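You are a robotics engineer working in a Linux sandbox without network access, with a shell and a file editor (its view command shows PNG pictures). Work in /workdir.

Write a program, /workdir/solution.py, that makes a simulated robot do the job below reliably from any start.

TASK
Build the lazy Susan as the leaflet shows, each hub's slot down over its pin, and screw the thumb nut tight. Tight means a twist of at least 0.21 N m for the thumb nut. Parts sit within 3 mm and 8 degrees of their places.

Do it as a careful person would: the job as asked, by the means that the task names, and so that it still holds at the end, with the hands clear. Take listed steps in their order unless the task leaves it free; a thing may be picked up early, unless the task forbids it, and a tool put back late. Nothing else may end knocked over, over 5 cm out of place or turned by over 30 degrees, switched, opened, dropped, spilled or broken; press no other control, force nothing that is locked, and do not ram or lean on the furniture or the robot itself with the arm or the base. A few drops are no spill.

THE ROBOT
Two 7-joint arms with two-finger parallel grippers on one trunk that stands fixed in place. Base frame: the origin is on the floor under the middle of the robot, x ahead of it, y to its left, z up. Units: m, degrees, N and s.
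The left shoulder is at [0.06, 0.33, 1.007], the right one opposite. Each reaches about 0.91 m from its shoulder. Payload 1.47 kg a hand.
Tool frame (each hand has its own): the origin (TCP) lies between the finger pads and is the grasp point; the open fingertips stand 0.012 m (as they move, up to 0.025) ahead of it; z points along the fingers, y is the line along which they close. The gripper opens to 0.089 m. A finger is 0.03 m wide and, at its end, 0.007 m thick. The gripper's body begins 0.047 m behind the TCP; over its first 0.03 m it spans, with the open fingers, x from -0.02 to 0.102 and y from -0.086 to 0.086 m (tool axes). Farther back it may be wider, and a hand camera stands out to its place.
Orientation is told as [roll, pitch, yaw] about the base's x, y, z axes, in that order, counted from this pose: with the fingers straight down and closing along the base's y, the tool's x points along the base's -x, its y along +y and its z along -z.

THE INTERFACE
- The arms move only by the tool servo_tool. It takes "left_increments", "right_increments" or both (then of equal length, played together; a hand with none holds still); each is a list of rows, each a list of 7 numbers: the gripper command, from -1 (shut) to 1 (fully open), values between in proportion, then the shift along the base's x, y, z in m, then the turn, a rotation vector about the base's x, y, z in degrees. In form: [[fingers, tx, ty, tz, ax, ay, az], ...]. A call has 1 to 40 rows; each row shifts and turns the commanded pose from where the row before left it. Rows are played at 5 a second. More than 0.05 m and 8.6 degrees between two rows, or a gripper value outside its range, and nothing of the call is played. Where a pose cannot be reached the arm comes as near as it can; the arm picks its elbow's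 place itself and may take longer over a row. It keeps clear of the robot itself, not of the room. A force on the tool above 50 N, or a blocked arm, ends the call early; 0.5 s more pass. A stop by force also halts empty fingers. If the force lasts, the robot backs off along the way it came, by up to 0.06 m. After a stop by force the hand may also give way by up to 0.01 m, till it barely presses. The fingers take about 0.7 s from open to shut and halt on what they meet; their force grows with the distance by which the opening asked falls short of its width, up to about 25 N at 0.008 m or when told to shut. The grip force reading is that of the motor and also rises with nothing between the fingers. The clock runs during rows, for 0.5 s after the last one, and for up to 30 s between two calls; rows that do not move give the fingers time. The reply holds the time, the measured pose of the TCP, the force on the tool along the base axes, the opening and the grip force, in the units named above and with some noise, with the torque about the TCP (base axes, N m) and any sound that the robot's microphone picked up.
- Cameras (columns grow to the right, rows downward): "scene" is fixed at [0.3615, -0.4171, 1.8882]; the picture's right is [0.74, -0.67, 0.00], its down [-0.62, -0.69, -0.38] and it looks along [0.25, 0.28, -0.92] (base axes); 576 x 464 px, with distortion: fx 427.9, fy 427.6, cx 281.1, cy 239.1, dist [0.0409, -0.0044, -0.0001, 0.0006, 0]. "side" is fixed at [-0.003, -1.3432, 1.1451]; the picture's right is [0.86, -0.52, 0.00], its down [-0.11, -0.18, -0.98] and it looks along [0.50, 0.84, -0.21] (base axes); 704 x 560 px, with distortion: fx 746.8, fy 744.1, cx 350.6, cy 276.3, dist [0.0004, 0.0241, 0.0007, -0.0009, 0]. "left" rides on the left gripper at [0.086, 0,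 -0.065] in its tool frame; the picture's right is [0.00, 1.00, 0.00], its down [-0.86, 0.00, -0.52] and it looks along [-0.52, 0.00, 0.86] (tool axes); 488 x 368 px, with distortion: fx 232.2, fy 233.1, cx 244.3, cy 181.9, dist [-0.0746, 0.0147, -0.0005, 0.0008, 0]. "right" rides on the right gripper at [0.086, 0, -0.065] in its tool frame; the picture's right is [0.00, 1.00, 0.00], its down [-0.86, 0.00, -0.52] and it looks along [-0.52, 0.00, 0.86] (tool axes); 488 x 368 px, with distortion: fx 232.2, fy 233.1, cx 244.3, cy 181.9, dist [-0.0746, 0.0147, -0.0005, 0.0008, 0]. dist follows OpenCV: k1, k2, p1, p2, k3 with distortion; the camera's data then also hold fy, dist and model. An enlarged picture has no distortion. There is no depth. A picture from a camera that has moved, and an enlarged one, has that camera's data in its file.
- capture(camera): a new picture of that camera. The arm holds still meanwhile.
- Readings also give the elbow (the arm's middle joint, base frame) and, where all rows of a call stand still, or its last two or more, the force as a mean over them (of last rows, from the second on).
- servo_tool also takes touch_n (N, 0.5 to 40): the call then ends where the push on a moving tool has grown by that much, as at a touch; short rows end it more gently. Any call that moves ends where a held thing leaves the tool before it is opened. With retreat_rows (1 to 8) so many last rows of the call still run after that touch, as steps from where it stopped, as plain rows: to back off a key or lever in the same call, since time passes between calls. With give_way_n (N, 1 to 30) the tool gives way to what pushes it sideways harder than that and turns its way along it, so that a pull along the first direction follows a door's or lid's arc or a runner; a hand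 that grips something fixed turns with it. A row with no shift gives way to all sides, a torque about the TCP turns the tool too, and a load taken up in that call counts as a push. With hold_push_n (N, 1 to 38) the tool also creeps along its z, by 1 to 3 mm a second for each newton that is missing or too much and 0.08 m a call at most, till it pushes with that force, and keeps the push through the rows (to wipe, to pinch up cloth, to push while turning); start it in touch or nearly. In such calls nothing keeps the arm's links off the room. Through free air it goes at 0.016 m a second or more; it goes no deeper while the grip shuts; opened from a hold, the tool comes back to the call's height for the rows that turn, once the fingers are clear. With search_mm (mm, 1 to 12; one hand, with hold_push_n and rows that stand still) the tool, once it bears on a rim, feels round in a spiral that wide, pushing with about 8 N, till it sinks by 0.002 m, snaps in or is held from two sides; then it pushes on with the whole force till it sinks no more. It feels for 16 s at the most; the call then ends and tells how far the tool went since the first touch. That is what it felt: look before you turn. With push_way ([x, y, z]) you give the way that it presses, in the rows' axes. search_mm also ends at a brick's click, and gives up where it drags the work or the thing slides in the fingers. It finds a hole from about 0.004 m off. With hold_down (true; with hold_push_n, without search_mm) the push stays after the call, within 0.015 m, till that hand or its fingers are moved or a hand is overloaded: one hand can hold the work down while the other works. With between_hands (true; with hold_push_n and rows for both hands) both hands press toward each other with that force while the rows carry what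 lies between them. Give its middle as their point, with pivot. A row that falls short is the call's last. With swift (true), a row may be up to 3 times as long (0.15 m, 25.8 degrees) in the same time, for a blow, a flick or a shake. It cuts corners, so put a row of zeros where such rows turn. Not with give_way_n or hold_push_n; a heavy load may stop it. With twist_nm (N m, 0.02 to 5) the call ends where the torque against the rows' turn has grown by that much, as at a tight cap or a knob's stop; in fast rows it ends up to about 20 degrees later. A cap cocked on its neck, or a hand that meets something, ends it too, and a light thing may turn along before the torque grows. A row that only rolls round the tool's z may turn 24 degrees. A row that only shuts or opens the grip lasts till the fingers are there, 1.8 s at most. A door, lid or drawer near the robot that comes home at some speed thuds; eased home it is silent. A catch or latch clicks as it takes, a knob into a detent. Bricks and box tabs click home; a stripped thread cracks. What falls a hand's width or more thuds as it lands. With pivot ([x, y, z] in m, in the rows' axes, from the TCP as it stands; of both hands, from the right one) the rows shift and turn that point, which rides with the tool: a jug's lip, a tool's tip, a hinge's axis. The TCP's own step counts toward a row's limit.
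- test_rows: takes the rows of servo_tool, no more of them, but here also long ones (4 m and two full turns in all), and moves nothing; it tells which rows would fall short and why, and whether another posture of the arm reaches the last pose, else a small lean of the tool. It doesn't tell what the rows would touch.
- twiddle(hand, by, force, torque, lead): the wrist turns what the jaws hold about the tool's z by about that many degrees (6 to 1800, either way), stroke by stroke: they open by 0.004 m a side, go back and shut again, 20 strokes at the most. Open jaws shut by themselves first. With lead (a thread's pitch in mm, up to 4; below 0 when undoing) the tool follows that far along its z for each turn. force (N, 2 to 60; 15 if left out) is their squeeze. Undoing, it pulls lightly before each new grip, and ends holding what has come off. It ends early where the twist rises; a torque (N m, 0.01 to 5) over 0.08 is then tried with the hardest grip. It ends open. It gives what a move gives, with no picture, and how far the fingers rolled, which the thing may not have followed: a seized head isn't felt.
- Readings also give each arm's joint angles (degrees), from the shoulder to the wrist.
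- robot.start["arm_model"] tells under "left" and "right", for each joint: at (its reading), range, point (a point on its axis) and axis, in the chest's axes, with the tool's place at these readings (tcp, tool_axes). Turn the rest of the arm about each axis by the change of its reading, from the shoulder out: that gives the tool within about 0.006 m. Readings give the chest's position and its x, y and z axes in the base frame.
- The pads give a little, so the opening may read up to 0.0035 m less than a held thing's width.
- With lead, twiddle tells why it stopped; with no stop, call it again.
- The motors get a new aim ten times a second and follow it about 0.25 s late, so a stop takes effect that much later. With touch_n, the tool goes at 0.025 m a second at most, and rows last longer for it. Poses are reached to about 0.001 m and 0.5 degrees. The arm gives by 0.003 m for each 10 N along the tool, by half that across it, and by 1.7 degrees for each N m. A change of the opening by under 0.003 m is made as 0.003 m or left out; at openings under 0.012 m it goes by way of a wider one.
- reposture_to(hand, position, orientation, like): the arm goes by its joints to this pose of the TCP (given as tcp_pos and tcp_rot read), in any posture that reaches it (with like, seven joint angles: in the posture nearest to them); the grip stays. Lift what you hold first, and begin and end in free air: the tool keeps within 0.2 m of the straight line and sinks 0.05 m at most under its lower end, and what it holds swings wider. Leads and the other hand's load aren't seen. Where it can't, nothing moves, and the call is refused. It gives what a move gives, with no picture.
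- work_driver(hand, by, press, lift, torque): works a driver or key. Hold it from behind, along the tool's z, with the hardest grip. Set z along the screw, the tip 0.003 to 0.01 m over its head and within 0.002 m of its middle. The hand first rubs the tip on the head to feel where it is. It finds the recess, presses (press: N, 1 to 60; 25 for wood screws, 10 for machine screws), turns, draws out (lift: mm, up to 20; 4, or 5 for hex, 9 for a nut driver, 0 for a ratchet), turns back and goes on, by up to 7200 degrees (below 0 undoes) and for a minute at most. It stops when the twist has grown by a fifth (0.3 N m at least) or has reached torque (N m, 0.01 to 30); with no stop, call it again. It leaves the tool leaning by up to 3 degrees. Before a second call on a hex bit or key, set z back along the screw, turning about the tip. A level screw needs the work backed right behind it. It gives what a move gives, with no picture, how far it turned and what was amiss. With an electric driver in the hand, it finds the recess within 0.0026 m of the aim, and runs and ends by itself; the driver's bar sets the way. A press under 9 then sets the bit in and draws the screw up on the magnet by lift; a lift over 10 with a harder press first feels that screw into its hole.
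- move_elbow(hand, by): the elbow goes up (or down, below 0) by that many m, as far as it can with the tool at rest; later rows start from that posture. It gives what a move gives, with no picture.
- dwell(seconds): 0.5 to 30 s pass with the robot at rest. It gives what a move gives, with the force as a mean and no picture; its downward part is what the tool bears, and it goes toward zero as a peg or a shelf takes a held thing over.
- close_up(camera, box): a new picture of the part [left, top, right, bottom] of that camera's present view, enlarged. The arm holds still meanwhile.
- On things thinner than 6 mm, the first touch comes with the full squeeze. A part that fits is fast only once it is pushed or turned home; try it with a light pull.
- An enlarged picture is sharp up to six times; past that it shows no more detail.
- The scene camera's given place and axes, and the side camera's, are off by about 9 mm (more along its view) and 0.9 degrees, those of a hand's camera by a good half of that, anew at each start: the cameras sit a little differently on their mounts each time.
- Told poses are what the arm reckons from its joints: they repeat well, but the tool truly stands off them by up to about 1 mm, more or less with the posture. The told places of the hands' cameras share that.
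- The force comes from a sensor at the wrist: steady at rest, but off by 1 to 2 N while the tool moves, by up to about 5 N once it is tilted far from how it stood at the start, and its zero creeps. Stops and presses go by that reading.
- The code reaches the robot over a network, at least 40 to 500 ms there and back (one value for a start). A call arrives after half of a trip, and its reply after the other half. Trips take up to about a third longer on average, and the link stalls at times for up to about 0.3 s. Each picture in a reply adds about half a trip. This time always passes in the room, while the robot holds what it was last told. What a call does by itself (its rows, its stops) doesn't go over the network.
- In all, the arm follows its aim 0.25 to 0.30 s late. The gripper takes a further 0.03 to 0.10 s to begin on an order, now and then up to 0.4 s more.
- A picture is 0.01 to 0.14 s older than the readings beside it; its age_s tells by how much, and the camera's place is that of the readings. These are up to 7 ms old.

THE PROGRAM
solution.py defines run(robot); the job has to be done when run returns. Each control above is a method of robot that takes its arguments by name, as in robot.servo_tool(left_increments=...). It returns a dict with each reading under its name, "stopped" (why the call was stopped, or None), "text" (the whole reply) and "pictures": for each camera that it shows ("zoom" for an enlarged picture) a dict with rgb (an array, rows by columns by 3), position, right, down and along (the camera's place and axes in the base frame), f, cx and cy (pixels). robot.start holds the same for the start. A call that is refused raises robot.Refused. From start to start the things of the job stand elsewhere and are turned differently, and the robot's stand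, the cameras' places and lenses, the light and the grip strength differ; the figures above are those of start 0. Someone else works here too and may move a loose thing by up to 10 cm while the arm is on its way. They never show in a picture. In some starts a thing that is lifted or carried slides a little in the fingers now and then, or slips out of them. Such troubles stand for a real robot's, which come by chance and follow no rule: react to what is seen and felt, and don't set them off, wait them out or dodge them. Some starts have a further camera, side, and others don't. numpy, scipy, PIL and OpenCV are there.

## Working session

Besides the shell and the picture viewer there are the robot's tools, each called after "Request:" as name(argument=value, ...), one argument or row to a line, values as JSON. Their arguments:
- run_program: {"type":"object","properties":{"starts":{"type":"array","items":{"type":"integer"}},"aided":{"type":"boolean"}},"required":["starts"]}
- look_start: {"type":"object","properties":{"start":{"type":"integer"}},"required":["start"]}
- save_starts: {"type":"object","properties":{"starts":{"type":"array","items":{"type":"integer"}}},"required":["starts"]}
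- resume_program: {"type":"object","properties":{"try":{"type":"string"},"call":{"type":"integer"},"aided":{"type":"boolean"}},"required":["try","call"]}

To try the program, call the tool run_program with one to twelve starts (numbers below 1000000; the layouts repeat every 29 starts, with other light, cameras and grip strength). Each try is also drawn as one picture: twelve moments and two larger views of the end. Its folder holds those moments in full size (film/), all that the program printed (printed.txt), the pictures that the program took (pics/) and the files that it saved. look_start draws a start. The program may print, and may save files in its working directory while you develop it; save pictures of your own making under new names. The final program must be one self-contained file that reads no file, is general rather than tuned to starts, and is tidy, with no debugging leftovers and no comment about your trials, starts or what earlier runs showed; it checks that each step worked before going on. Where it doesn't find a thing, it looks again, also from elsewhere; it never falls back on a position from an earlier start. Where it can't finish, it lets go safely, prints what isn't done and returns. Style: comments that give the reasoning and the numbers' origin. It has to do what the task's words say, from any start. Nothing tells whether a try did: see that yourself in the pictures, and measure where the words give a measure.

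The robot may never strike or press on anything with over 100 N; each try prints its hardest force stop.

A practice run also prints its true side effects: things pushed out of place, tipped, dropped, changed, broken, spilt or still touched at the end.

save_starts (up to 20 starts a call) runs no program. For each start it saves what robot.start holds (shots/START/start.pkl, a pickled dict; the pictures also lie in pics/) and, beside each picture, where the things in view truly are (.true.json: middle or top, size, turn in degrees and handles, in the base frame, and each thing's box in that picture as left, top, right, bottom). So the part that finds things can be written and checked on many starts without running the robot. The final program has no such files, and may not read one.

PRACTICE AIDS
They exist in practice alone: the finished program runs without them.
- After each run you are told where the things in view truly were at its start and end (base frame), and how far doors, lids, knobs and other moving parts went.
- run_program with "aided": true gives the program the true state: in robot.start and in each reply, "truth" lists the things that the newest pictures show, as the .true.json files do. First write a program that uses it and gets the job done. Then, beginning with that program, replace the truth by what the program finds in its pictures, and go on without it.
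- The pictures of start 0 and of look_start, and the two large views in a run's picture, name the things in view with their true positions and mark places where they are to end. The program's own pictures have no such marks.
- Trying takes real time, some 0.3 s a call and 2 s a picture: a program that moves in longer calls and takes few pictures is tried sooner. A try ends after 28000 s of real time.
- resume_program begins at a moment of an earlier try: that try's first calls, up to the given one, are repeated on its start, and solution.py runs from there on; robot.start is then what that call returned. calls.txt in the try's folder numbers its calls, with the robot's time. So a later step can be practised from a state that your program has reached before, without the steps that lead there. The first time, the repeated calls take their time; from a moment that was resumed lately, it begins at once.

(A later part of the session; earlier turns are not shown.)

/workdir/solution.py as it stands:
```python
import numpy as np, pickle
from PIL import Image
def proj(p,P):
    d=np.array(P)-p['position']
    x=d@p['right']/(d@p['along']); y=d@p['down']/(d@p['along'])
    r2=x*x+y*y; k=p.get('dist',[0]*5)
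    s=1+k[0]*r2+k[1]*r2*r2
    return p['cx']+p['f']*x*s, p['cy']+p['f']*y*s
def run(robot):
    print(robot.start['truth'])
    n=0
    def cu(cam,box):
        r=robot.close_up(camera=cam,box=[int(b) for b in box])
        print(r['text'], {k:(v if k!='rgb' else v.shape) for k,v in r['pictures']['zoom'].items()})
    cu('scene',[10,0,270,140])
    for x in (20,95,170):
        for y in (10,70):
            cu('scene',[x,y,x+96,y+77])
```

Request:
run_program(
  starts=[7],
  aided=true,
)

```text
start 7: the program ran to its end; ended at 3 s after 7 calls; force stops 0; side effects: none; picture: runs/003_start7/film.png
truly, at the start (base frame, m): carousel base middle [0.737, -0.105, 0.761], turned -92.0 degrees; carousel pole middle [0.558, -0.1, 0.759], turned 5.0 degrees; shelf pin middle [0.703, 0.054, 0.757], turned -76.0 degrees; shelf hub middle [0.569, 0.124, 0.751], turned -102.0 degrees; bearing ring middle [0.56, 0.191, 0.744], turned -76.0 degrees; carousel shelf middle [0.755, 0.225, 0.755], turned -90.0 degrees; shelf collar middle [0.582, 0.265, 0.747], turned -96.0 degrees; shelf pin middle [0.674, -0.264, 0.757], turned -82.0 degrees; shelf hub middle [0.57, -0.314, 0.751], turned -103.0 degrees; bearing ring middle [0.595, -0.383, 0.744], turned -70.0 degrees; carousel shelf middle [0.784, -0.453, 0.755], turned -81.0 degrees; shelf collar middle [0.542, -0.489, 0.747], turned -88.0 degrees; pivot plate middle [0.574, 0.392, 0.746], turned -112.0 degrees; thumb nut middle [0.581, -0.59, 0.747], turned -67.0 degrees; pole rest middle [0.559, -0.099, 0.749], turned -85.0 degrees; pin rest middle [0.674, -0.263, 0.748], turned -82.0 degrees
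truly, at the end (base frame, m): carousel base middle [0.737, -0.105, 0.761], turned -92.0 degrees; carousel pole middle [0.558, -0.1, 0.759], turned 5.0 degrees; shelf pin middle [0.703, 0.054, 0.757], turned -76.0 degrees; shelf hub middle [0.569, 0.124, 0.751], turned -102.0 degrees; bearing ring middle [0.56, 0.191, 0.744], turned -76.0 degrees; carousel shelf middle [0.755, 0.225, 0.755], turned -90.0 degrees; shelf collar middle [0.582, 0.265, 0.747], turned -96.0 degrees; shelf pin middle [0.674, -0.264, 0.757], turned -82.0 degrees; shelf hub middle [0.57, -0.314, 0.751], turned -103.0 degrees; bearing ring middle [0.595, -0.383, 0.744], turned -70.0 degrees; carousel shelf middle [0.784, -0.453, 0.755], turned -81.0 degrees; shelf collar middle [0.542, -0.489, 0.747], turned -88.0 degrees; pivot plate middle [0.574, 0.392, 0.746], turned -112.0 degrees; thumb nut middle [0.581, -0.59, 0.747], turned -67.0 degrees; pole rest middle [0.559, -0.099, 0.749], turned -85.0 degrees; pin rest middle [0.674, -0.263, 0.748], turned -82.0 degrees
t', 'centre': [0.559, -0.099, 0.749], 'size': [0.18, 0.032, 0.018], 'yaw': -85.0, 'tilt': 0, 'foot_top_z': [0.74, 0.758]}, {'name': 'pin rest', 'centre': [0.674, -0.263, 0.748], 'size': [0.028, 0.044, 0.017], 'yaw': -82.0, 'tilt': 0, 'foot_top_z': [0.74, 0.757]}]
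2.24 times; it has an f, cx and cy of its own {'position': array([ 0.6666, -0.0288,  1.9672]), 'right': array([-2.000e-04, -9.992e-01,  4.090e-02]), 'down': array([-1.0e+00,  6.0e-04,  8.8e-03]), 'along': array([-0.0088, -0.0409, -0.9991]), 'f': 1176.5, 'cx': 600.7, 'cy': 532.5, 'age_s': 0.097, 'rgb': (461, 576, 3)}
6.03 times; it has an f, cx and cy of its own {'position': array([ 0.6666, -0.0288,  1.9672]), 'right': array([-2.000e-04, -9.992e-01,  4.090e-02]), 'down': array([-1.0e+00,  6.0e-04,  8.8e-03]), 'along': array([-0.0088, -0.0409, -0.9991]), 'f': 3166.2, 'cx': 1558.1, 'cy': 1366.9, 'age_s': 0.087, 'rgb': (461, 576, 3)}
6.01 times; it has an f, cx and cy of its own {'position': array([ 0.6666, -0.0288,  1.9672]), 'right': array([-2.000e-04, -9.992e-01,  4.090e-02]), 'down': array([-1.0e+00,  6.0e-04,  8.8e-03]), 'along': array([-0.0088, -0.0409, -0.9991]), 'f': 3155.9, 'cx': 1556.9, 'cy': 1008.8, 'age_s': 0.036, 'rgb': (461, 576, 3)}
6.03 times; it has an f, cx and cy of its own {'position': array([ 0.6666, -0.0288,  1.9672]), 'right': array([-2.000e-04, -9.992e-01,  4.090e-02]), 'down': array([-1.0e+00,  6.0e-04,  8.8e-03]), 'along': array([-0.0088, -0.0409, -0.9991]), 'f': 3169.6, 'cx': 1114.9, 'cy': 1371.8, 'age_s': 0.093, 'rgb': (461, 576, 3)}
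6.01 times; it has an f, cx and cy of its own {'position': array([ 0.6666, -0.0288,  1.9672]), 'right': array([-2.000e-04, -9.992e-01,  4.090e-02]), 'down': array([-1.0e+00,  6.0e-04,  8.8e-03]), 'along': array([-0.0088, -0.0409, -0.9991]), 'f': 3155.9, 'cx': 1113.3, 'cy': 1011.3, 'age_s': 0.042, 'rgb': (461, 576, 3)}
6.02 times; it has an f, cx and cy of its own {'position': array([ 0.6666, -0.0288,  1.9672]), 'right': array([-2.000e-04, -9.992e-01,  4.090e-02]), 'down': array([-1.0e+00,  6.0e-04,  8.8e-03]), 'along': array([-0.0088, -0.0409, -0.9991]), 'f': 3164.8, 'cx': 666.5, 'cy': 1372.1, 'age_s': 0.098, 'rgb': (461, 576, 3)}
6.01 times; it has an f, cx and cy of its own {'position': array([ 0.6666, -0.0288,  1.9672]), 'right': array([-2.000e-04, -9.992e-01,  4.090e-02]), 'down': array([-1.0e+00,  6.0e-04,  8.8e-03]), 'along': array([-0.0088, -0.0409, -0.9991]), 'f': 3159.4, 'cx': 666.5, 'cy': 1013.3, 'age_s': 0.058, 'rgb': (461, 576, 3)}
```

```bash
cd /workdir && ls -R runs/003_start7 | head -50; cat runs/003_start7/calls.txt; head -c 600 runs/003_start7/printed.txt
```

```text
runs/003_start7:
calls.txt
film
film.png
pics
printed.txt
solution.py

runs/003_start7/film:
00_0s.png
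01_0s.png
02_0s.png
03_0s.png
04_0s.png
05_0s.png
06_3s.png
07_3s.png
08_3s.png
09_3s.png
10_3s.png
11_3s.png

runs/003_start7/pics:
000_left.json
000_left.png
000_right.json
000_right.png
000_scene.json
000_scene.png
000_side.json
000_side.png
001_zoom.json
001_zoom.png
002_zoom.json
002_zoom.png
003_zoom.json
003_zoom.png
004_zoom.json
004_zoom.png
005_zoom.json
005_zoom.png
006_zoom.json
006_zoom.png
007_zoom.json
007_zoom.png
1 0.2 s close_up
2 0.6 s close_up
3 0.9 s close_up
4 1.3 s close_up
5 1.6 s close_up
6 2.0 s close_up
7 2.4 s close_up
[{'name': 'carousel base', 'centre': [0.737, -0.105, 0.761], 'size': [0.22, 0.22, 0.042], 'yaw': -92.0, 'tilt': 0, 'foot_top_z': [0.74, 0.782]}, {'name': 'carousel pole', 'centre': [0.558, -0.1, 0.759], 'size': [0.019, 0.019, 0.271], 'yaw': 5.0, 'tilt': 90, 'foot_top_z': [0.749, 0.77]}, {'name': 'shelf pin', 'centre': [0.703, 0.054, 0.757], 'size': [0.006, 0.006, 0.05], 'yaw': -76.0, 'tilt': 90, 'foot_top_z': [0.753, 0.76]}, {'name': 'shelf hub', 'centre': [0.569, 0.124, 0.751], 'size': [0.044, 0.044, 0.022], 'yaw': -102.0, 'tilt': 0, 'foot_top_z': [0.74, 0.762]}, {'name': 'bearing ring', 'cen
```

```bash
cd /workdir && cat > mont.py <<'E'
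import sys
from PIL import Image
# usage: mont.py out cols scale files...
out,cols,sc=sys.argv[1],int(sys.argv[2]),float(sys.argv[3])
ims=[Image.open(f).convert('RGB') for f in sys.argv[4:]]
ims=[im.resize((int(im.width*sc),int(im.height*sc)),Image.LANCZOS) for im in ims]
w=max(i.width for i in ims);h=max(i.height for i in ims)
rows=(len(ims)+cols-1)//cols
W=Image.new('RGB',(w*cols,h*rows))
for j,im in enumerate(ims): W.paste(im,((j%cols)*w,(j//cols)*h))
W.save(out)
E
P=runs/003_start7/pics; python3 mont.py pics/leaf.png 3 1.2 $P/002_zoom.png $P/004_zoom.png $P/006_zoom.png $P/003_zoom.png $P/005_zoom.png $P/007_zoom.png
```

```text
(no output)
```

View /workdir/pics/leaf.png

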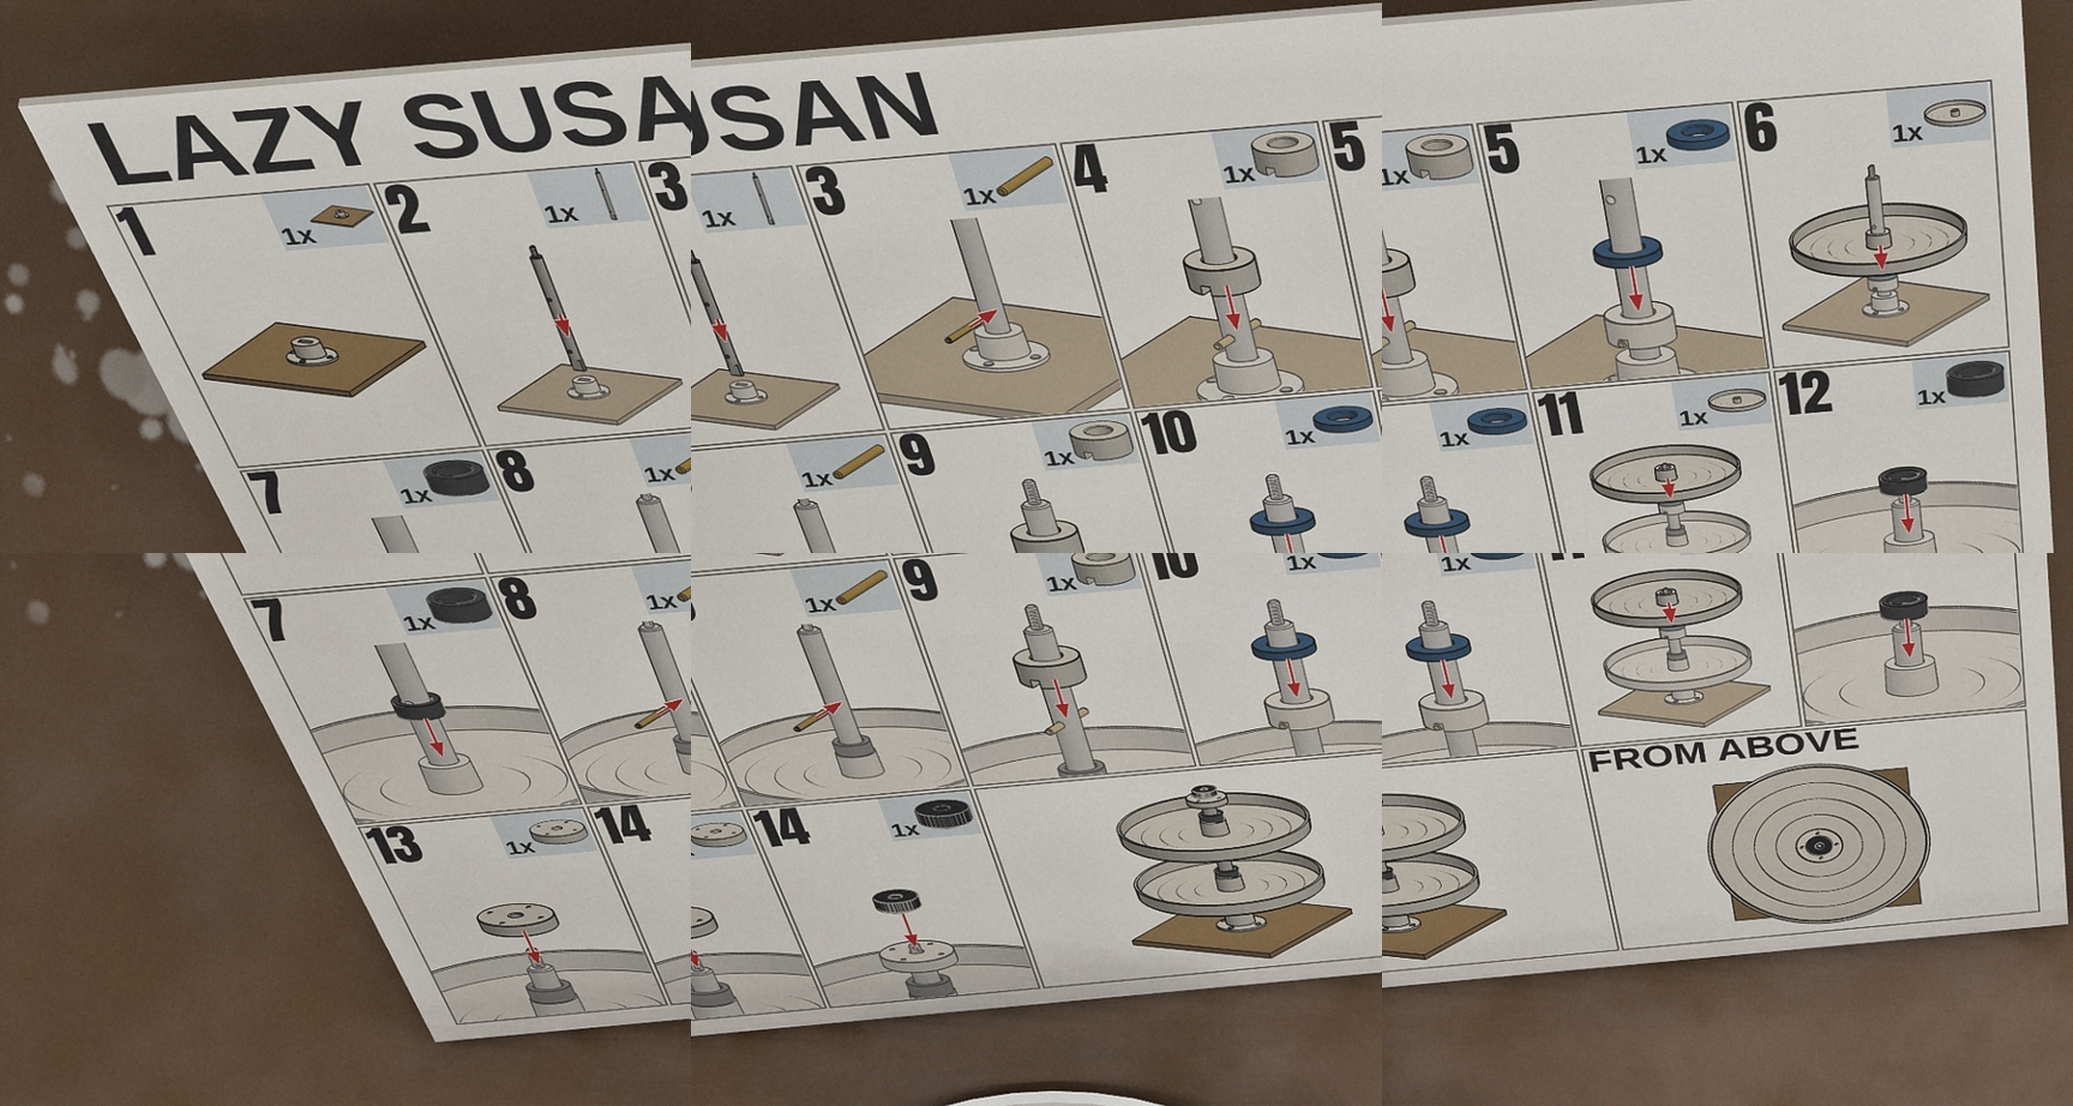

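```bash
mkdir -p /workdir/dev && cd /workdir && cat > dev/lib0.py <<'E'
import numpy as np, pickle, cv2
from scipy.spatial.transform import Rotation as Rot
from PIL import Image
R0=np.diag([-1.,1.,-1.])
def rz(d): return Rot.from_euler('z',d,degrees=True).as_matrix()
def ry(d): return Rot.from_euler('y',d,degrees=True).as_matrix()
def rx(d): return Rot.from_euler('x',d,degrees=True).as_matrix()
def rpy2R(a): return Rot.from_euler('xyz',a,degrees=True).as_matrix()@R0
def proj(p,P):
    d=np.array(P)-p['position']
    x=d@p['right']/(d@p['along']); y=d@p['down']/(d@p['along'])
    r2=x*x+y*y; k=p.get('dist',[0]*5)
    s=1+k[0]*r2+k[1]*r2*r2
    return np.array([p['cx']+p['f']*x*s, p['cy']+p.get('fy',p['f'])*y*s])
class Bot:
    def __init__(s,robot):
        s.r=robot; s.last=robot.start
        s.g={h:(1.0 if s.last[h+'_opening']>0.085 else -1.0) for h in('left','right')}
    def pose(s,h): return np.array(s.last[h+'_tcp_pos']), rpy2R(s.last[h+'_tcp_rot'])
    def rows(s,p0,R0_,p1,R1,g,step=0.04,ang=8):
        d=np.array(p1)-p0; rv=Rot.from_matrix(R1@R0_.T).as_rotvec(degrees=True)
        n=max(1,int(np.ceil(max(np.linalg.norm(d)/step,np.linalg.norm(rv)/ang))))
        return [[g]+list(d/n)+list(rv/n)]*n
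    def play(s,h,rows,**k):
        for i in range(0,len(rows),40):
            s.last=s.r.servo_tool(**{h+'_increments':[[float(v) for v in r] for r in rows[i:i+40]]},**k)
            if s.last['stopped']: print('STOP',s.last['stopped']); break
        return s.last
    def move(s,h,p,R=None,g=None,step=0.04,ang=8,**k):
        p0,Ra=s.pose(h)
        if g is not None: s.g[h]=g
        if R is None: R=Ra
        s.play(h,s.rows(p0,Ra,p,R,s.g[h],step,ang),**k)
        p1,Rb=s.pose(h)
        print(h,'->',np.round(p,4),'err mm',np.round((p1-p)*1e3,1),'deg',np.round(np.linalg.norm(Rot.from_matrix(Rb@R.T).as_rotvec(degrees=True)),2),'F',s.last[h+'_ft_force'],s.last[h+'_joint angles'])
        return s.last
    def cap(s,cam):
        r=s.r.capture(camera=cam); return r['pictures'][cam]
    def zoom(s,cam,P,half,pic=None):
        pic=pic or s.cap(cam)
        u=proj(pic,P); H,W=pic['rgb'].shape[:2]
        w=half*pic['f']/((np.array(P)-pic['position'])@pic['along']); h=w*H/W
        r=s.r.close_up(camera=cam,box=[float(max(0,u[0]-w)),float(max(0,u[1]-h)),float(min(W,u[0]+w)),float(min(H,u[1]+h))])
        return r['pictures']['zoom']
def things(t,name): return sorted([x for x in t if x['name']==name],key=lambda x:-x['centre'][1])
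E
cat dev/lib0.py > solution.py; cat >> solution.py <<'E'
def run(robot):
    b=Bot(robot); T=robot.start['truth']
    pole=np.array(things(T,'carousel pole')[0]['centre'])
    base=np.array(things(T,'carousel base')[0]['centre'])
    h='right'
    r=b.move(h,pole+[0.0,0,0.12],R0)
    print(r['text']); print(r.keys(), r['pictures'].keys())
    for dy in (0.11,0,-0.11):
        b.move(h,pole+[0.03,dy,0.07],R0)
        pic=b.cap(h)
        b.zoom(h,pole+[0,dy,0],0.05,pic)
    b.move(h,base+[0.03,0,0.12],R0)
    b.move(h,base+[0.04,0,0.08],R0)
    b.zoom(h,base+[0,0,0.02],0.05)
    for nm in ['shelf pin','shelf hub','bearing ring','shelf collar','thumb nut','carousel shelf']:
        c=np.array(things(T,nm)[-1]['centre'])
        b.move(h,[c[0]-0.0,c[1],0.86],R0)
        b.move(h,[c[0]-0.01,c[1],0.81],R0)
        b.zoom(h,c,0.05)
    h='left'
    for nm in ['pivot plate','shelf hub','shelf pin']:
        c=np.array(things(T,nm)[0]['centre'])
        b.move(h,[c[0]-0.0,c[1],0.86],R0)
        b.move(h,[c[0]-0.01,c[1],0.81],R0)
        b.zoom(h,c,0.05)
E
```

```text
(no output)
```

Request:
run_program(
  starts=[7],
  aided=true,
)

```text
start 7: the program ran to its end; ended at 51 s after 50 calls; force stops 0; side effects: none; picture: runs/004_start7/film.png
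truly, at the start (base frame, m): carousel base middle [0.737, -0.105, 0.761], turned -92.0 degrees; carousel pole middle [0.558, -0.1, 0.759], turned 5.0 degrees; shelf pin middle [0.703, 0.054, 0.757], turned -76.0 degrees; shelf hub middle [0.569, 0.124, 0.751], turned -102.0 degrees; bearing ring middle [0.56, 0.191, 0.744], turned -76.0 degrees; carousel shelf middle [0.755, 0.225, 0.755], turned -90.0 degrees; shelf collar middle [0.582, 0.265, 0.747], turned -96.0 degrees; shelf pin middle [0.674, -0.264, 0.757], turned -82.0 degrees; shelf hub middle [0.57, -0.314, 0.751], turned -103.0 degrees; bearing ring middle [0.595, -0.383, 0.744], turned -70.0 degrees; carousel shelf middle [0.784, -0.453, 0.755], turned -81.0 degrees; shelf collar middle [0.542, -0.489, 0.747], turned -88.0 degrees; pivot plate middle [0.574, 0.392, 0.746], turned -112.0 degrees; thumb nut middle [0.581, -0.59, 0.747], turned -67.0 degrees; pole rest middle [0.559, -0.099, 0.749], turned -85.0 degrees; pin rest middle [0.674, -0.263, 0.748], turned -82.0 degrees
truly, at the end (base frame, m): carousel base middle [0.737, -0.105, 0.761], turned -92.0 degrees; carousel pole middle [0.558, -0.1, 0.759], turned 5.0 degrees; shelf pin middle [0.703, 0.054, 0.757], turned -76.0 degrees; shelf hub middle [0.569, 0.124, 0.751], turned -102.0 degrees; bearing ring middle [0.56, 0.191, 0.744], turned -76.0 degrees; carousel shelf middle [0.755, 0.225, 0.755], turned -90.0 degrees; shelf collar middle [0.582, 0.265, 0.747], turned -96.0 degrees; shelf pin middle [0.674, -0.264, 0.757], turned -82.0 degrees; shelf hub middle [0.57, -0.314, 0.751], turned -103.0 degrees; bearing ring middle [0.595, -0.383, 0.744], turned -70.0 degrees; carousel shelf middle [0.784, -0.453, 0.755], turned -81.0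 degrees; shelf collar middle [0.542, -0.489, 0.747], turned -88.0 degrees; pivot plate middle [0.574, 0.392, 0.746], turned -112.0 degrees; thumb nut middle [0.581, -0.59, 0.747], turned -67.0 degrees; pin rest middle [0.703, 0.054, 0.748], turned -76.0 degrees; pole rest middle [0.559, -0.099, 0.749], turned -85.0 degrees
12.0, 86.1, -165.6]
right -> [ 0.777 -0.105  0.841] err mm [-34.  -13.8  31.8] deg 0.3 F [0.0, 0.1, -0.1] [20.2, 69.0, -13.1, 24.9, 11.9, 86.6, -165.5]
right -> [ 0.674 -0.264  0.86 ] err mm [ 0.   0.8 -1. ] deg 0.25 F [-0.1, -0.1, 0.1] [9.7, 34.5, -4.4, 87.2, 2.7, 58.3, -175.2]
right -> [ 0.664 -0.264  0.81 ] err mm [ 0.1 -0.7 -0.1] deg 0.41 F [-0.2, 0.1, 0.0] [8.9, 36.6, -3.4, 92.2, 3.0, 51.4, -175.6]
right -> [ 0.57  -0.314  0.86 ] err mm [-0.7  0.5  0.4] deg 0.45 F [-0.7, 0.0, -0.2] [-8.5, 14.9, 10.8, 117.1, -3.7, 47.9, -175.7]
right -> [ 0.56  -0.314  0.81 ] err mm [ 0.9 -0.6  1. ] deg 0.22 F [0.2, 0.1, 0.0] [-8.3, 19.1, 10.3, 120.6, -5.2, 40.8, -174.7]
right -> [ 0.595 -0.383  0.86 ] err mm [-0.4  0.2 -0.6] deg 0.22 F [-0.2, 0.2, 0.0] [-33.4, 22.7, 30.6, 109.5, -14.5, 51.8, -175.6]
right -> [ 0.585 -0.383  0.81 ] err mm [0.7 0.1 0.1] deg 0.22 F [-0.1, 0.0, -0.1] [-32.5, 26.1, 28.6, 113.6, -17.5, 44.7, -173.5]
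right -> [ 0.542 -0.489  0.86 ] err mm [-0.4  0.3  0.3] deg 0.55 F [-0.2, 0.6, 0.0] [-76.2, 29.1, 63.7, 116.2, -32.7, 54.1, -175.2]
right -> [ 0.532 -0.489  0.81 ] err mm [ 0.2  0.6 -0.4] deg 0.3 F [0.2, 0.2, -0.1] [-75.0, 35.3, 60.8, 118.8, -41.2, 50.4, -170.3]
right -> [ 0.581 -0.59   0.86 ] err mm [-0.5 -0.8 -0.5] deg 0.25 F [-0.1, 0.3, -0.3] [-78.0, 54.5, 71.8, 94.1, -53.9, 72.9, -175.2]
right -> [ 0.571 -0.59   0.81 ] err mm [-0.4  0.8  0.2] deg 0.17 F [0.0, -0.1, 0.1] [-78.5, 56.7, 68.1, 98.4, -57.1, 67.2, -173.5]
right -> [ 0.784 -0.453  0.86 ] err mm [-26.5 -17.4  -6.5] deg 0.14 F [0.0, -0.7, 0.1] [-29.5, 80.3, 86.5, 33.9, -81.7, 96.1, -175.5]
right -> [ 0.774 -0.453  0.81 ] err mm [-5.8 -4.4 10.6] deg 0.52 F [0.1, -0.6, -0.1] [-27.0, 83.1, 84.6, 32.0, -81.9, 92.5, -175.1]
left -> [0.574 0.392 0.86 ] err mm [-0.1  0.  -0.9] deg 0.1 F [0.0, -0.2, 0.1] [114.8, -35.0, -113.7, 112.7, -38.2, 58.1, -160.9]
left -> [0.564 0.392 0.81 ] err mm [ 0.3 -0.2  0.6] deg 0.17 F [-0.1, -0.3, 0.3] [117.1, -37.7, -118.7, 116.5, -42.9, 51.9, -158.0]
left -> [0.569 0.124 0.86 ] err mm [0.4 0.9 0.1] deg 0.32 F [0.5, 0.2, -0.4] [150.3, -39.1, -117.8, 104.5, -39.6, 61.4, -132.0]
left -> [0.559 0.124 0.81 ] err mm [-0.5 -0.6  0.3] deg 0.2 F [0.2, -0.1, -0.1] [151.8, -42.2, -121.4, 108.6, -44.2, 55.4, -128.6]
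left -> [0.703 0.054 0.86 ] err mm [-6.8  3.8 -3. ] deg 0.49 F [-0.1, 0.2, 0.5] [175.2, -75.2, -100.9, 50.9, -71.3, 90.9, -135.3]
left -> [0.693 0.054 0.81 ] err mm [-0.4 -0.2  0.6] deg 0.3 F [0.0, 0.1, 0.1] [173.9, -78.2, -102.7, 55.1, -73.3, 86.7, -133.0]
```

```bash
cd /workdir && head -c 4500 runs/004_start7/printed.txt; ls runs/004_start7/pics/*.png | xargs -n1 basename | tr '\n' ' '
```

```text
right -> [ 0.558 -0.1    0.879] err mm [ 0.4 -0.1 -0.1] deg 0.17 F [-0.1, -0.1, 0.0] [67.9, 29.2, -50.0, 104.7, 26.0, 58.5, -172.5]
time: 2.1
left_tcp_pos: [0.4475, 0.2427, 0.9822]
left_tcp_rot: [0.0, -0.1, -0.1]
left_ft_force: [-0.1, -0.2, 0.1]
left_moment: [0.02, -0.02, 0.0]
left_opening: 0.0888
left_grasp_force: 0.1
left_joint angles: [80.0, -30.1, -57.8, 128.2, -26.7, 71.0, -144.7]
left_elbow: [0.0819, 0.4592, 1.275]
right_tcp_pos: [0.5584, -0.1001, 0.8789]
right_tcp_rot: [-0.1, 0.1, -0.1]
right_ft_force: [-0.1, -0.1, 0.0]
right_moment: [0.01, -0.02, 0.0]
right_opening: 0.0888
right_grasp_force: 0.1
right_joint angles: [67.9, 29.2, -50.0, 104.7, 26.0, 58.5, -172.5]
right_elbow: [0.1619, -0.1851, 1.2462]
right joints allow a turn about the tool's z of: [360.0, -10.0]
chest position: [-0.0001, 0.0001, 1.007]
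chest axes: [[1.0, 0.0001, 0.0], [-0.0001, 1.0, 0.0], [0.0, 0.0, 1.0]]
dict_keys(['stopped', 'text', 'time', 'left_tcp_pos', 'left_tcp_rot', 'left_ft_force', 'left_moment', 'left_opening', 'left_grasp_force', 'left_joint angles', 'left_elbow', 'right_tcp_pos', 'right_tcp_rot', 'right_ft_force', 'right_moment', 'right_opening', 'right_grasp_force', 'right_joint angles', 'right_elbow', "right joints allow a turn about the tool's z of", 'chest position', 'chest axes', 'truth', 'pictures']) dict_keys([])
right -> [0.588 0.01  0.829] err mm [ 0.6 -0.5  0.3] deg 0.24 F [0.1, -0.2, 0.0] [62.2, 46.9, -41.2, 83.4, 32.9, 62.2, -165.3]
right -> [ 0.588 -0.1    0.829] err mm [-1.1  1.5  0. ] deg 0.41 F [-0.1, 0.1, -0.1] [55.7, 35.2, -37.9, 100.2, 26.2, 53.7, -173.5]
right -> [ 0.588 -0.21   0.829] err mm [ 0.5 -1.1  0.7] deg 0.46 F [-0.2, 0.0, -0.3] [32.2, 24.6, -21.3, 110.2, 12.4, 47.2, -175.6]
right -> [ 0.767 -0.105  0.881] err mm [-24.5 -13.6  -7.7] deg 0.28 F [-0.2, 0.1, 0.0] [20.4, 68.3, -13.2, 26.2, 12.0, 86.1, -165.6]
right -> [ 0.777 -0.105  0.841] err mm [-34.  -13.8  31.8] deg 0.3 F [0.0, 0.1, -0.1] [20.2, 69.0, -13.1, 24.9, 11.9, 86.6, -165.5]
right -> [ 0.674 -0.264  0.86 ] err mm [ 0.   0.8 -1. ] deg 0.25 F [-0.1, -0.1, 0.1] [9.7, 34.5, -4.4, 87.2, 2.7, 58.3, -175.2]
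right -> [ 0.664 -0.264  0.81 ] err mm [ 0.1 -0.7 -0.1] deg 0.41 F [-0.2, 0.1, 0.0] [8.9, 36.6, -3.4, 92.2, 3.0, 51.4, -175.6]
right -> [ 0.57  -0.314  0.86 ] err mm [-0.7  0.5  0.4] deg 0.45 F [-0.7, 0.0, -0.2] [-8.5, 14.9, 10.8, 117.1, -3.7, 47.9, -175.7]
right -> [ 0.56  -0.314  0.81 ] err mm [ 0.9 -0.6  1. ] deg 0.22 F [0.2, 0.1, 0.0] [-8.3, 19.1, 10.3, 120.6, -5.2, 40.8, -174.7]
right -> [ 0.595 -0.383  0.86 ] err mm [-0.4  0.2 -0.6] deg 0.22 F [-0.2, 0.2, 0.0] [-33.4, 22.7, 30.6, 109.5, -14.5, 51.8, -175.6]
right -> [ 0.585 -0.383  0.81 ] err mm [0.7 0.1 0.1] deg 0.22 F [-0.1, 0.0, -0.1] [-32.5, 26.1, 28.6, 113.6, -17.5, 44.7, -173.5]
right -> [ 0.542 -0.489  0.86 ] err mm [-0.4  0.3  0.3] deg 0.55 F [-0.2, 0.6, 0.0] [-76.2, 29.1, 63.7, 116.2, -32.7, 54.1, -175.2]
right -> [ 0.532 -0.489  0.81 ] err mm [ 0.2  0.6 -0.4] deg 0.3 F [0.2, 0.2, -0.1] [-75.0, 35.3, 60.8, 118.8, -41.2, 50.4, -170.3]
right -> [ 0.581 -0.59   0.86 ] err mm [-0.5 -0.8 -0.5] deg 0.25 F [-0.1, 0.3, -0.3] [-78.0, 54.5, 71.8, 94.1, -53.9, 72.9, -175.2]
right -> [ 0.571 -0.59   0.81 ] err mm [-0.4  0.8  0.2] deg 0.17 F [0.0, -0.1, 0.1] [-78.5, 56.7, 68.1, 98.4, -57.1, 67.2, -173.5]
right -> [ 0.784 -0.453  0.86 ] err mm [-26.5 -17.4  -6.5] deg 0.14 F [0.0, -0.7, 0.1] [-29.5, 80.3, 86.5, 33.9, -81.7, 96.1, -175.5]
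right -> [ 0.774 -0.453  0.81 ] err mm [-5.8 -4.4 10.6] deg 0.52 F [0.1, -0.6, -0.1] [-27.0, 83.1, 84.6, 32.0, -81.9, 92.5, -175.1]
left -> [0.574 0.392 0.86 ] err mm [-0.1  0.  -0.9] deg 0.1 F [0.0, -0.2, 0.1] [114.8, -35.0, -113.7, 112.7, -38.2, 58.1, -160.9]
left -> [0.564 0.392 0.81 ] err mm [ 0.3 -0.2  0.6] deg 0.17 F [-0.1, -0.3, 0.3] [117.1, -37.7, -118.7, 116.5, -42.9, 51.9, -158.0]
left -> [0.569 0.124 0.86 ] err mm [0.4 0.9 0.1] deg 0.32 F [0.5, 0.2, -0.4] [150.3, -39.1, -117.8, 104.5, -39.6, 61.4, -132.0]
left -> [0.559 0.124 0.81 ] err mm [-0.5 -0.6  0.3] deg 0.2 F [0.2, -0.1, -0.1] [151.8, -42.2, -121.4, 108.6, -44.2, 55.4, -128.6]
left -> [0.703 0.054 0.86 ] err mm [-6.8  3.8 -3. ] deg 0.49 F [-0.1, 0.2, 0.5] [175.2, -75.2, -100.9, 50.9, -71.3, 90.9, -135.3]
left -> [0.693 0.054 0.81 ] err mm [-0.4 -0.2  0.6] deg 0.3 F [0.0, 0.1, 0.1] [173.9, -78.2, -102.7, 55.1, -73.3, 86.7, -133.0]
000_left.png 000_right.png 000_scene.png 000_side.png 003_right.png 004_zoom.png 007_right.png 008_zoom.png 010_right.png 011_zoom.png 015_right.png 016_zoom.png 020_right.png 021_zoom.png 024_right.png 025_zoom.png 029_right.png 030_zoom.png 033_right.png 035_zoom.png 038_right.png 039_zoom.png 043_right.png 044_zoom.png 048_left.png 049_zoom.png 052_left.png 053_zoom.png 057_left.png 058_zoom.png 
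```

```bash
cd /workdir && P=runs/004_start7/pics; python3 mont.py pics/a.png 4 1.0 $P/003_right.png $P/004_zoom.png $P/007_right.png $P/008_zoom.png $P/010_right.png $P/011_zoom.png $P/015_right.png $P/016_zoom.png $P/020_right.png $P/021_zoom.png $P/024_right.png $P/025_zoom.png;  python3 mont.py pics/b.png 4 1.0 $P/030_zoom.png $P/033_right.png $P/035_zoom.png $P/039_zoom.png $P/043_right.png $P/044_zoom.png $P/048_left.png $P/049_zoom.png $P/052_left.png $P/053_zoom.png $P/057_left.png $P/058_zoom.png
```

```text
(no output)
```

View /workdir/pics/a.png

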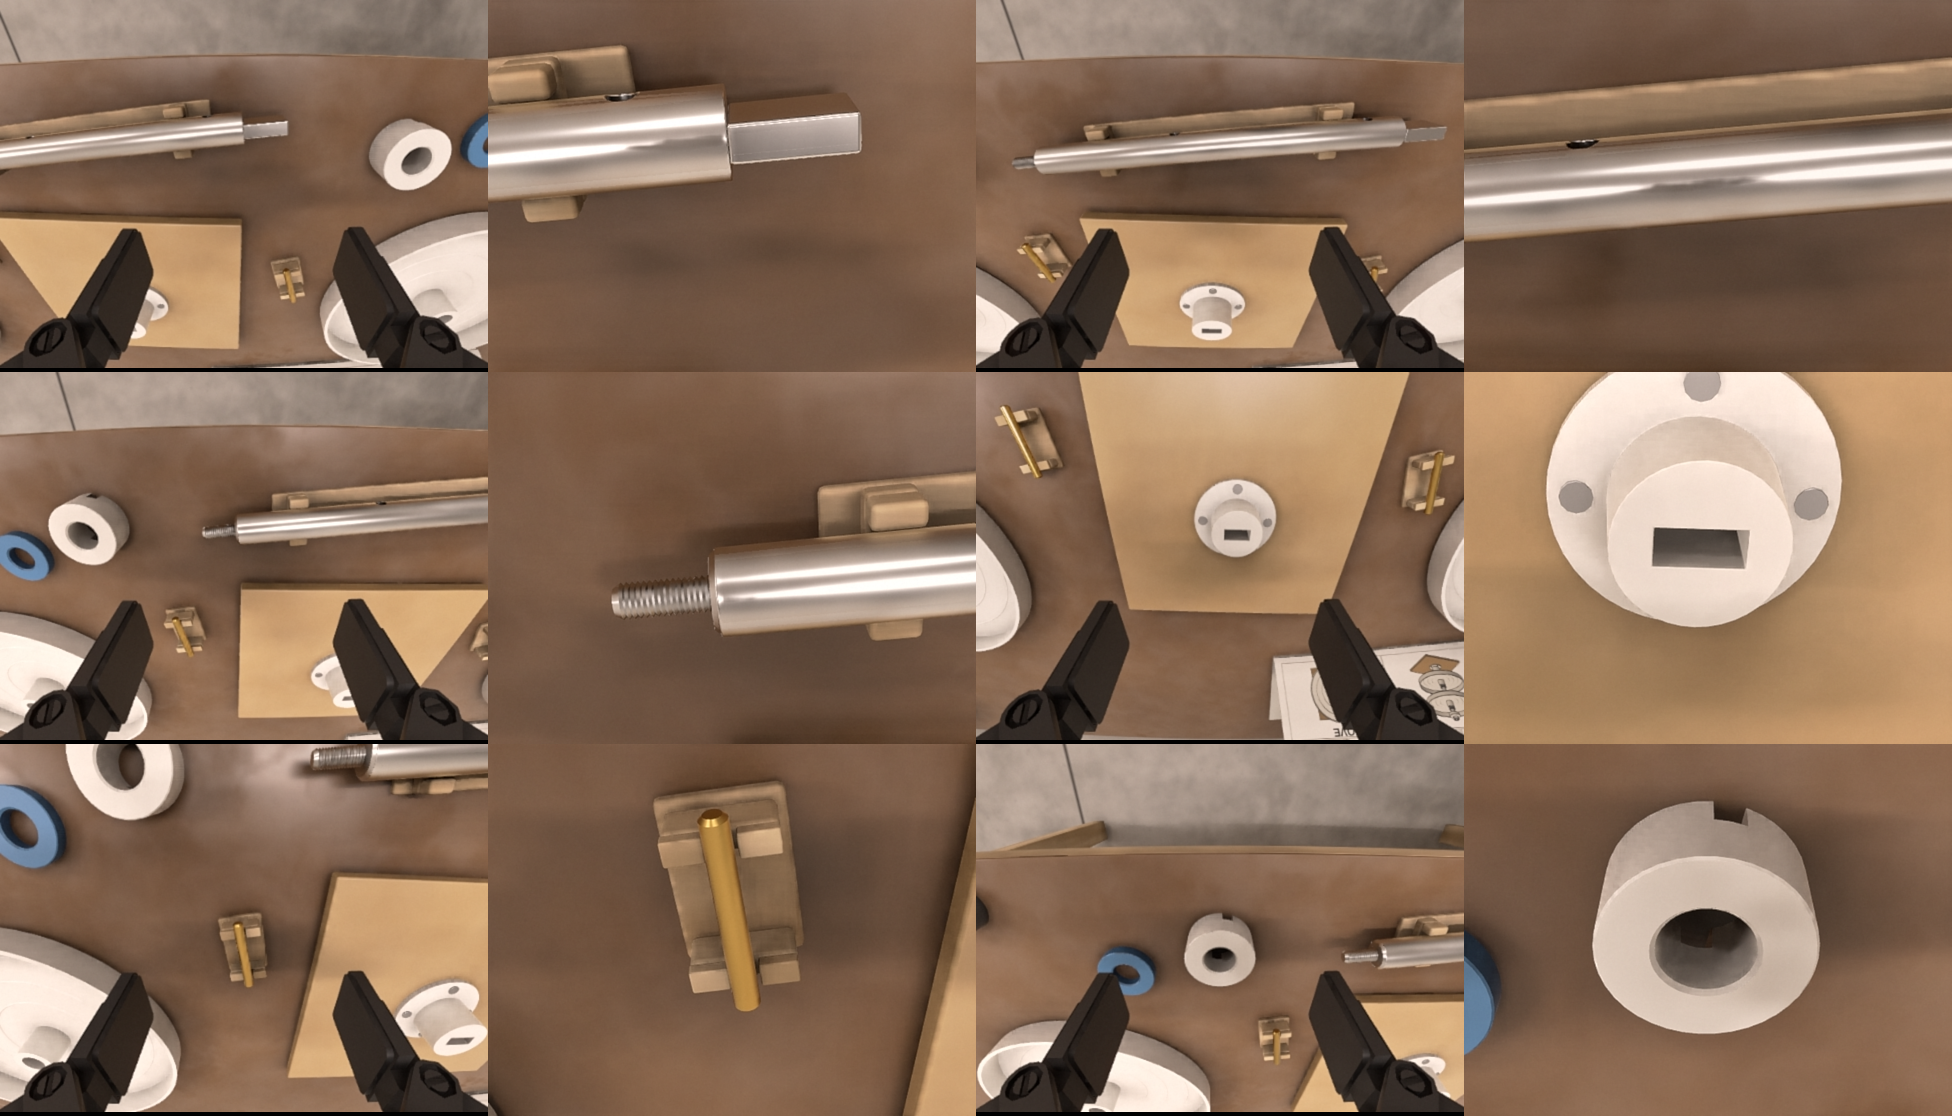

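View /workdir/pics/b.png

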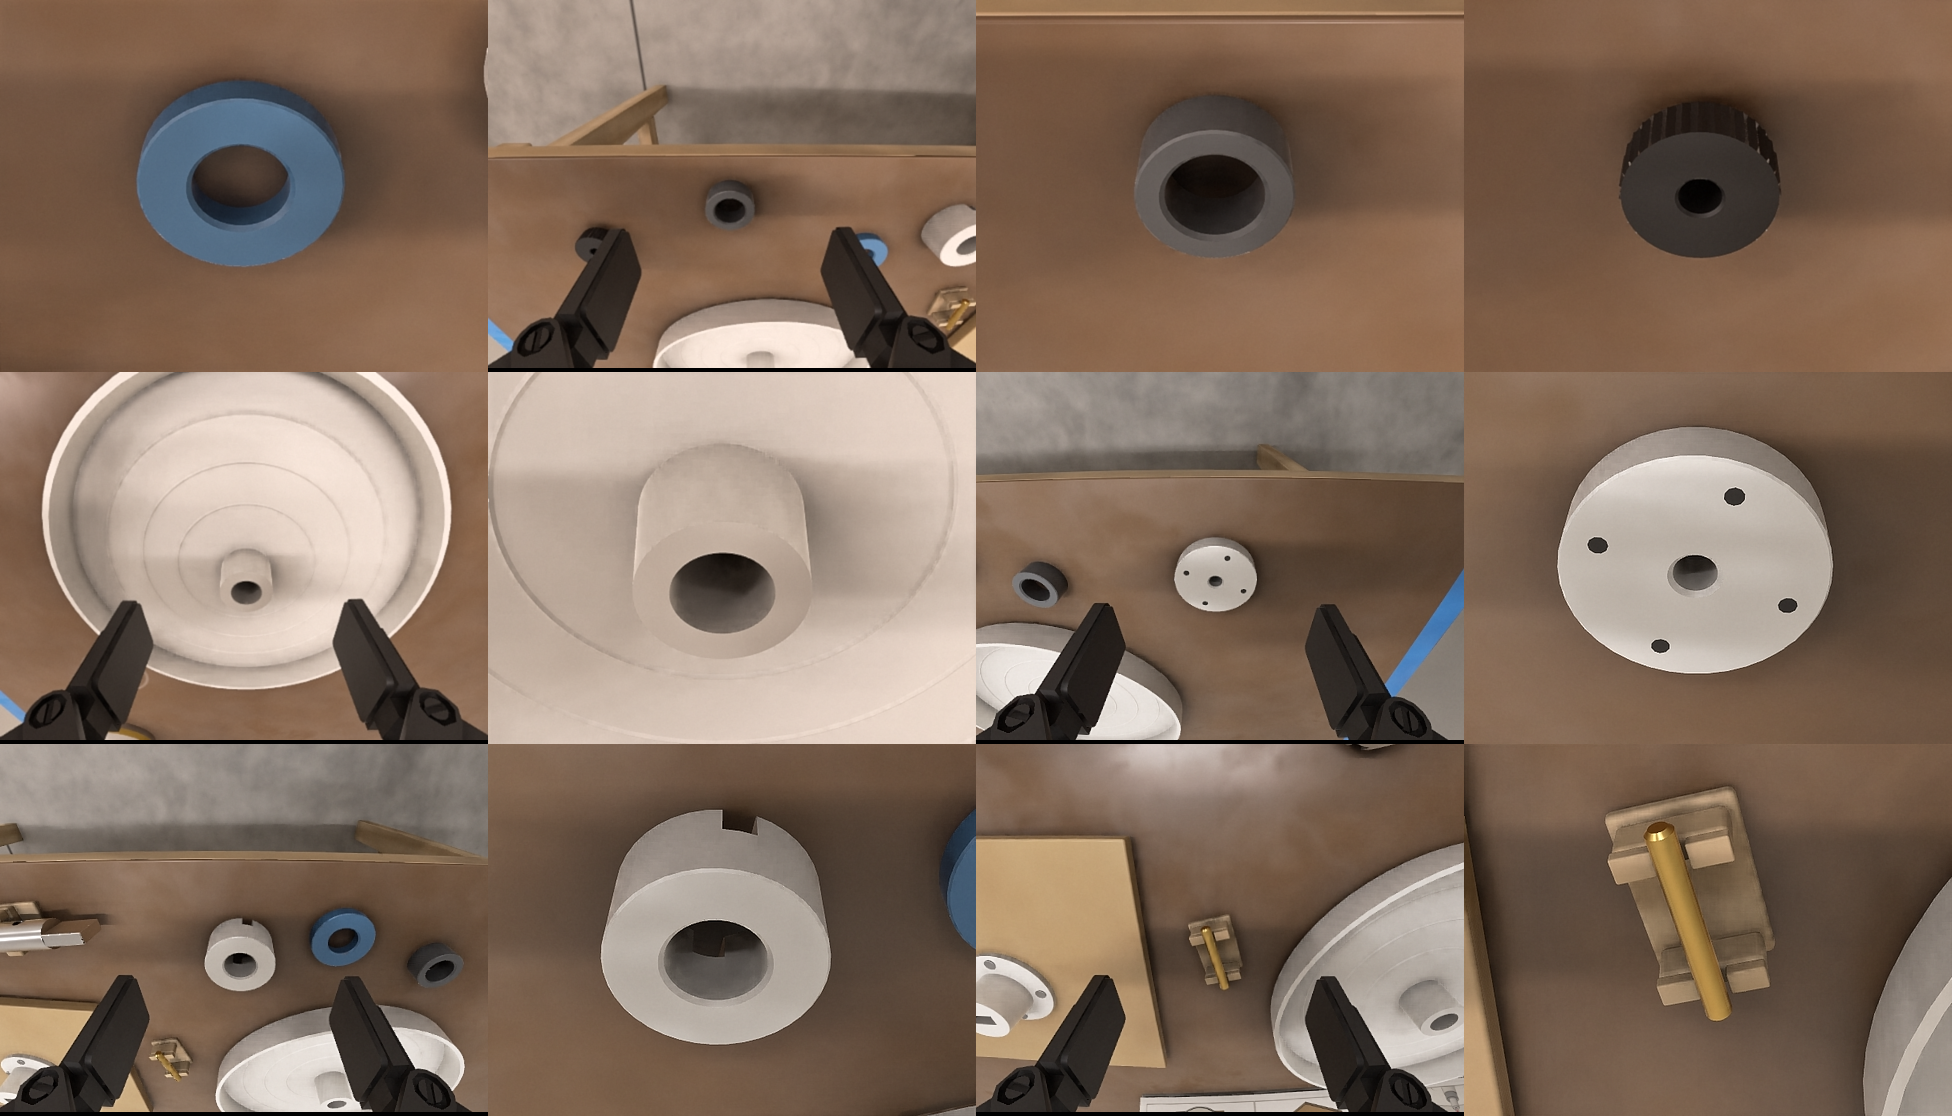

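```bash
cd /workdir && cat dev/lib0.py > solution.py; cat >> solution.py <<'E'
def rpy(R): return [float(v) for v in Rot.from_matrix(R@R0.T).as_euler('xyz',degrees=True)]
def run(robot):
    b=Bot(robot); T=robot.start['truth']
    # right hand hangs, left hand looks at it from the side
    b.move('right',[0.5,-0.10,1.0],R0)
    # left camera looking along -y
    RL=rz(-90)@ry(-59)@R0
    r=robot.reposture_to(hand='left',position=[0.47,0.12,1.10],orientation=rpy(RL)); b.last=r; print(r['text'])
    pic=b.cap('left')
    b.zoom('left',[0.47,-0.10,1.07],0.15,pic)
    b.play('right',[[-1,0,0,0,0,0,0]]*5); b.g['right']=-1
    b.zoom('left',[0.47,-0.10,1.07],0.15,pic)
    b.cap('right')
    b.move('right',[0.5,-0.10,1.0],rz(-90)@R0)
    b.zoom('left',[0.5,-0.10,1.07],0.15,pic)
    for g in (-0.5,0,0.5,1):
        r=b.play('right',[[g,0,0,0,0,0,0]]*5); print(g,r['right_opening'],r['right_grasp_force'])
        b.zoom('left',[0.5,-0.10,1.07],0.15,pic)
    b.cap('side')
E
```

```text
(no output)
```

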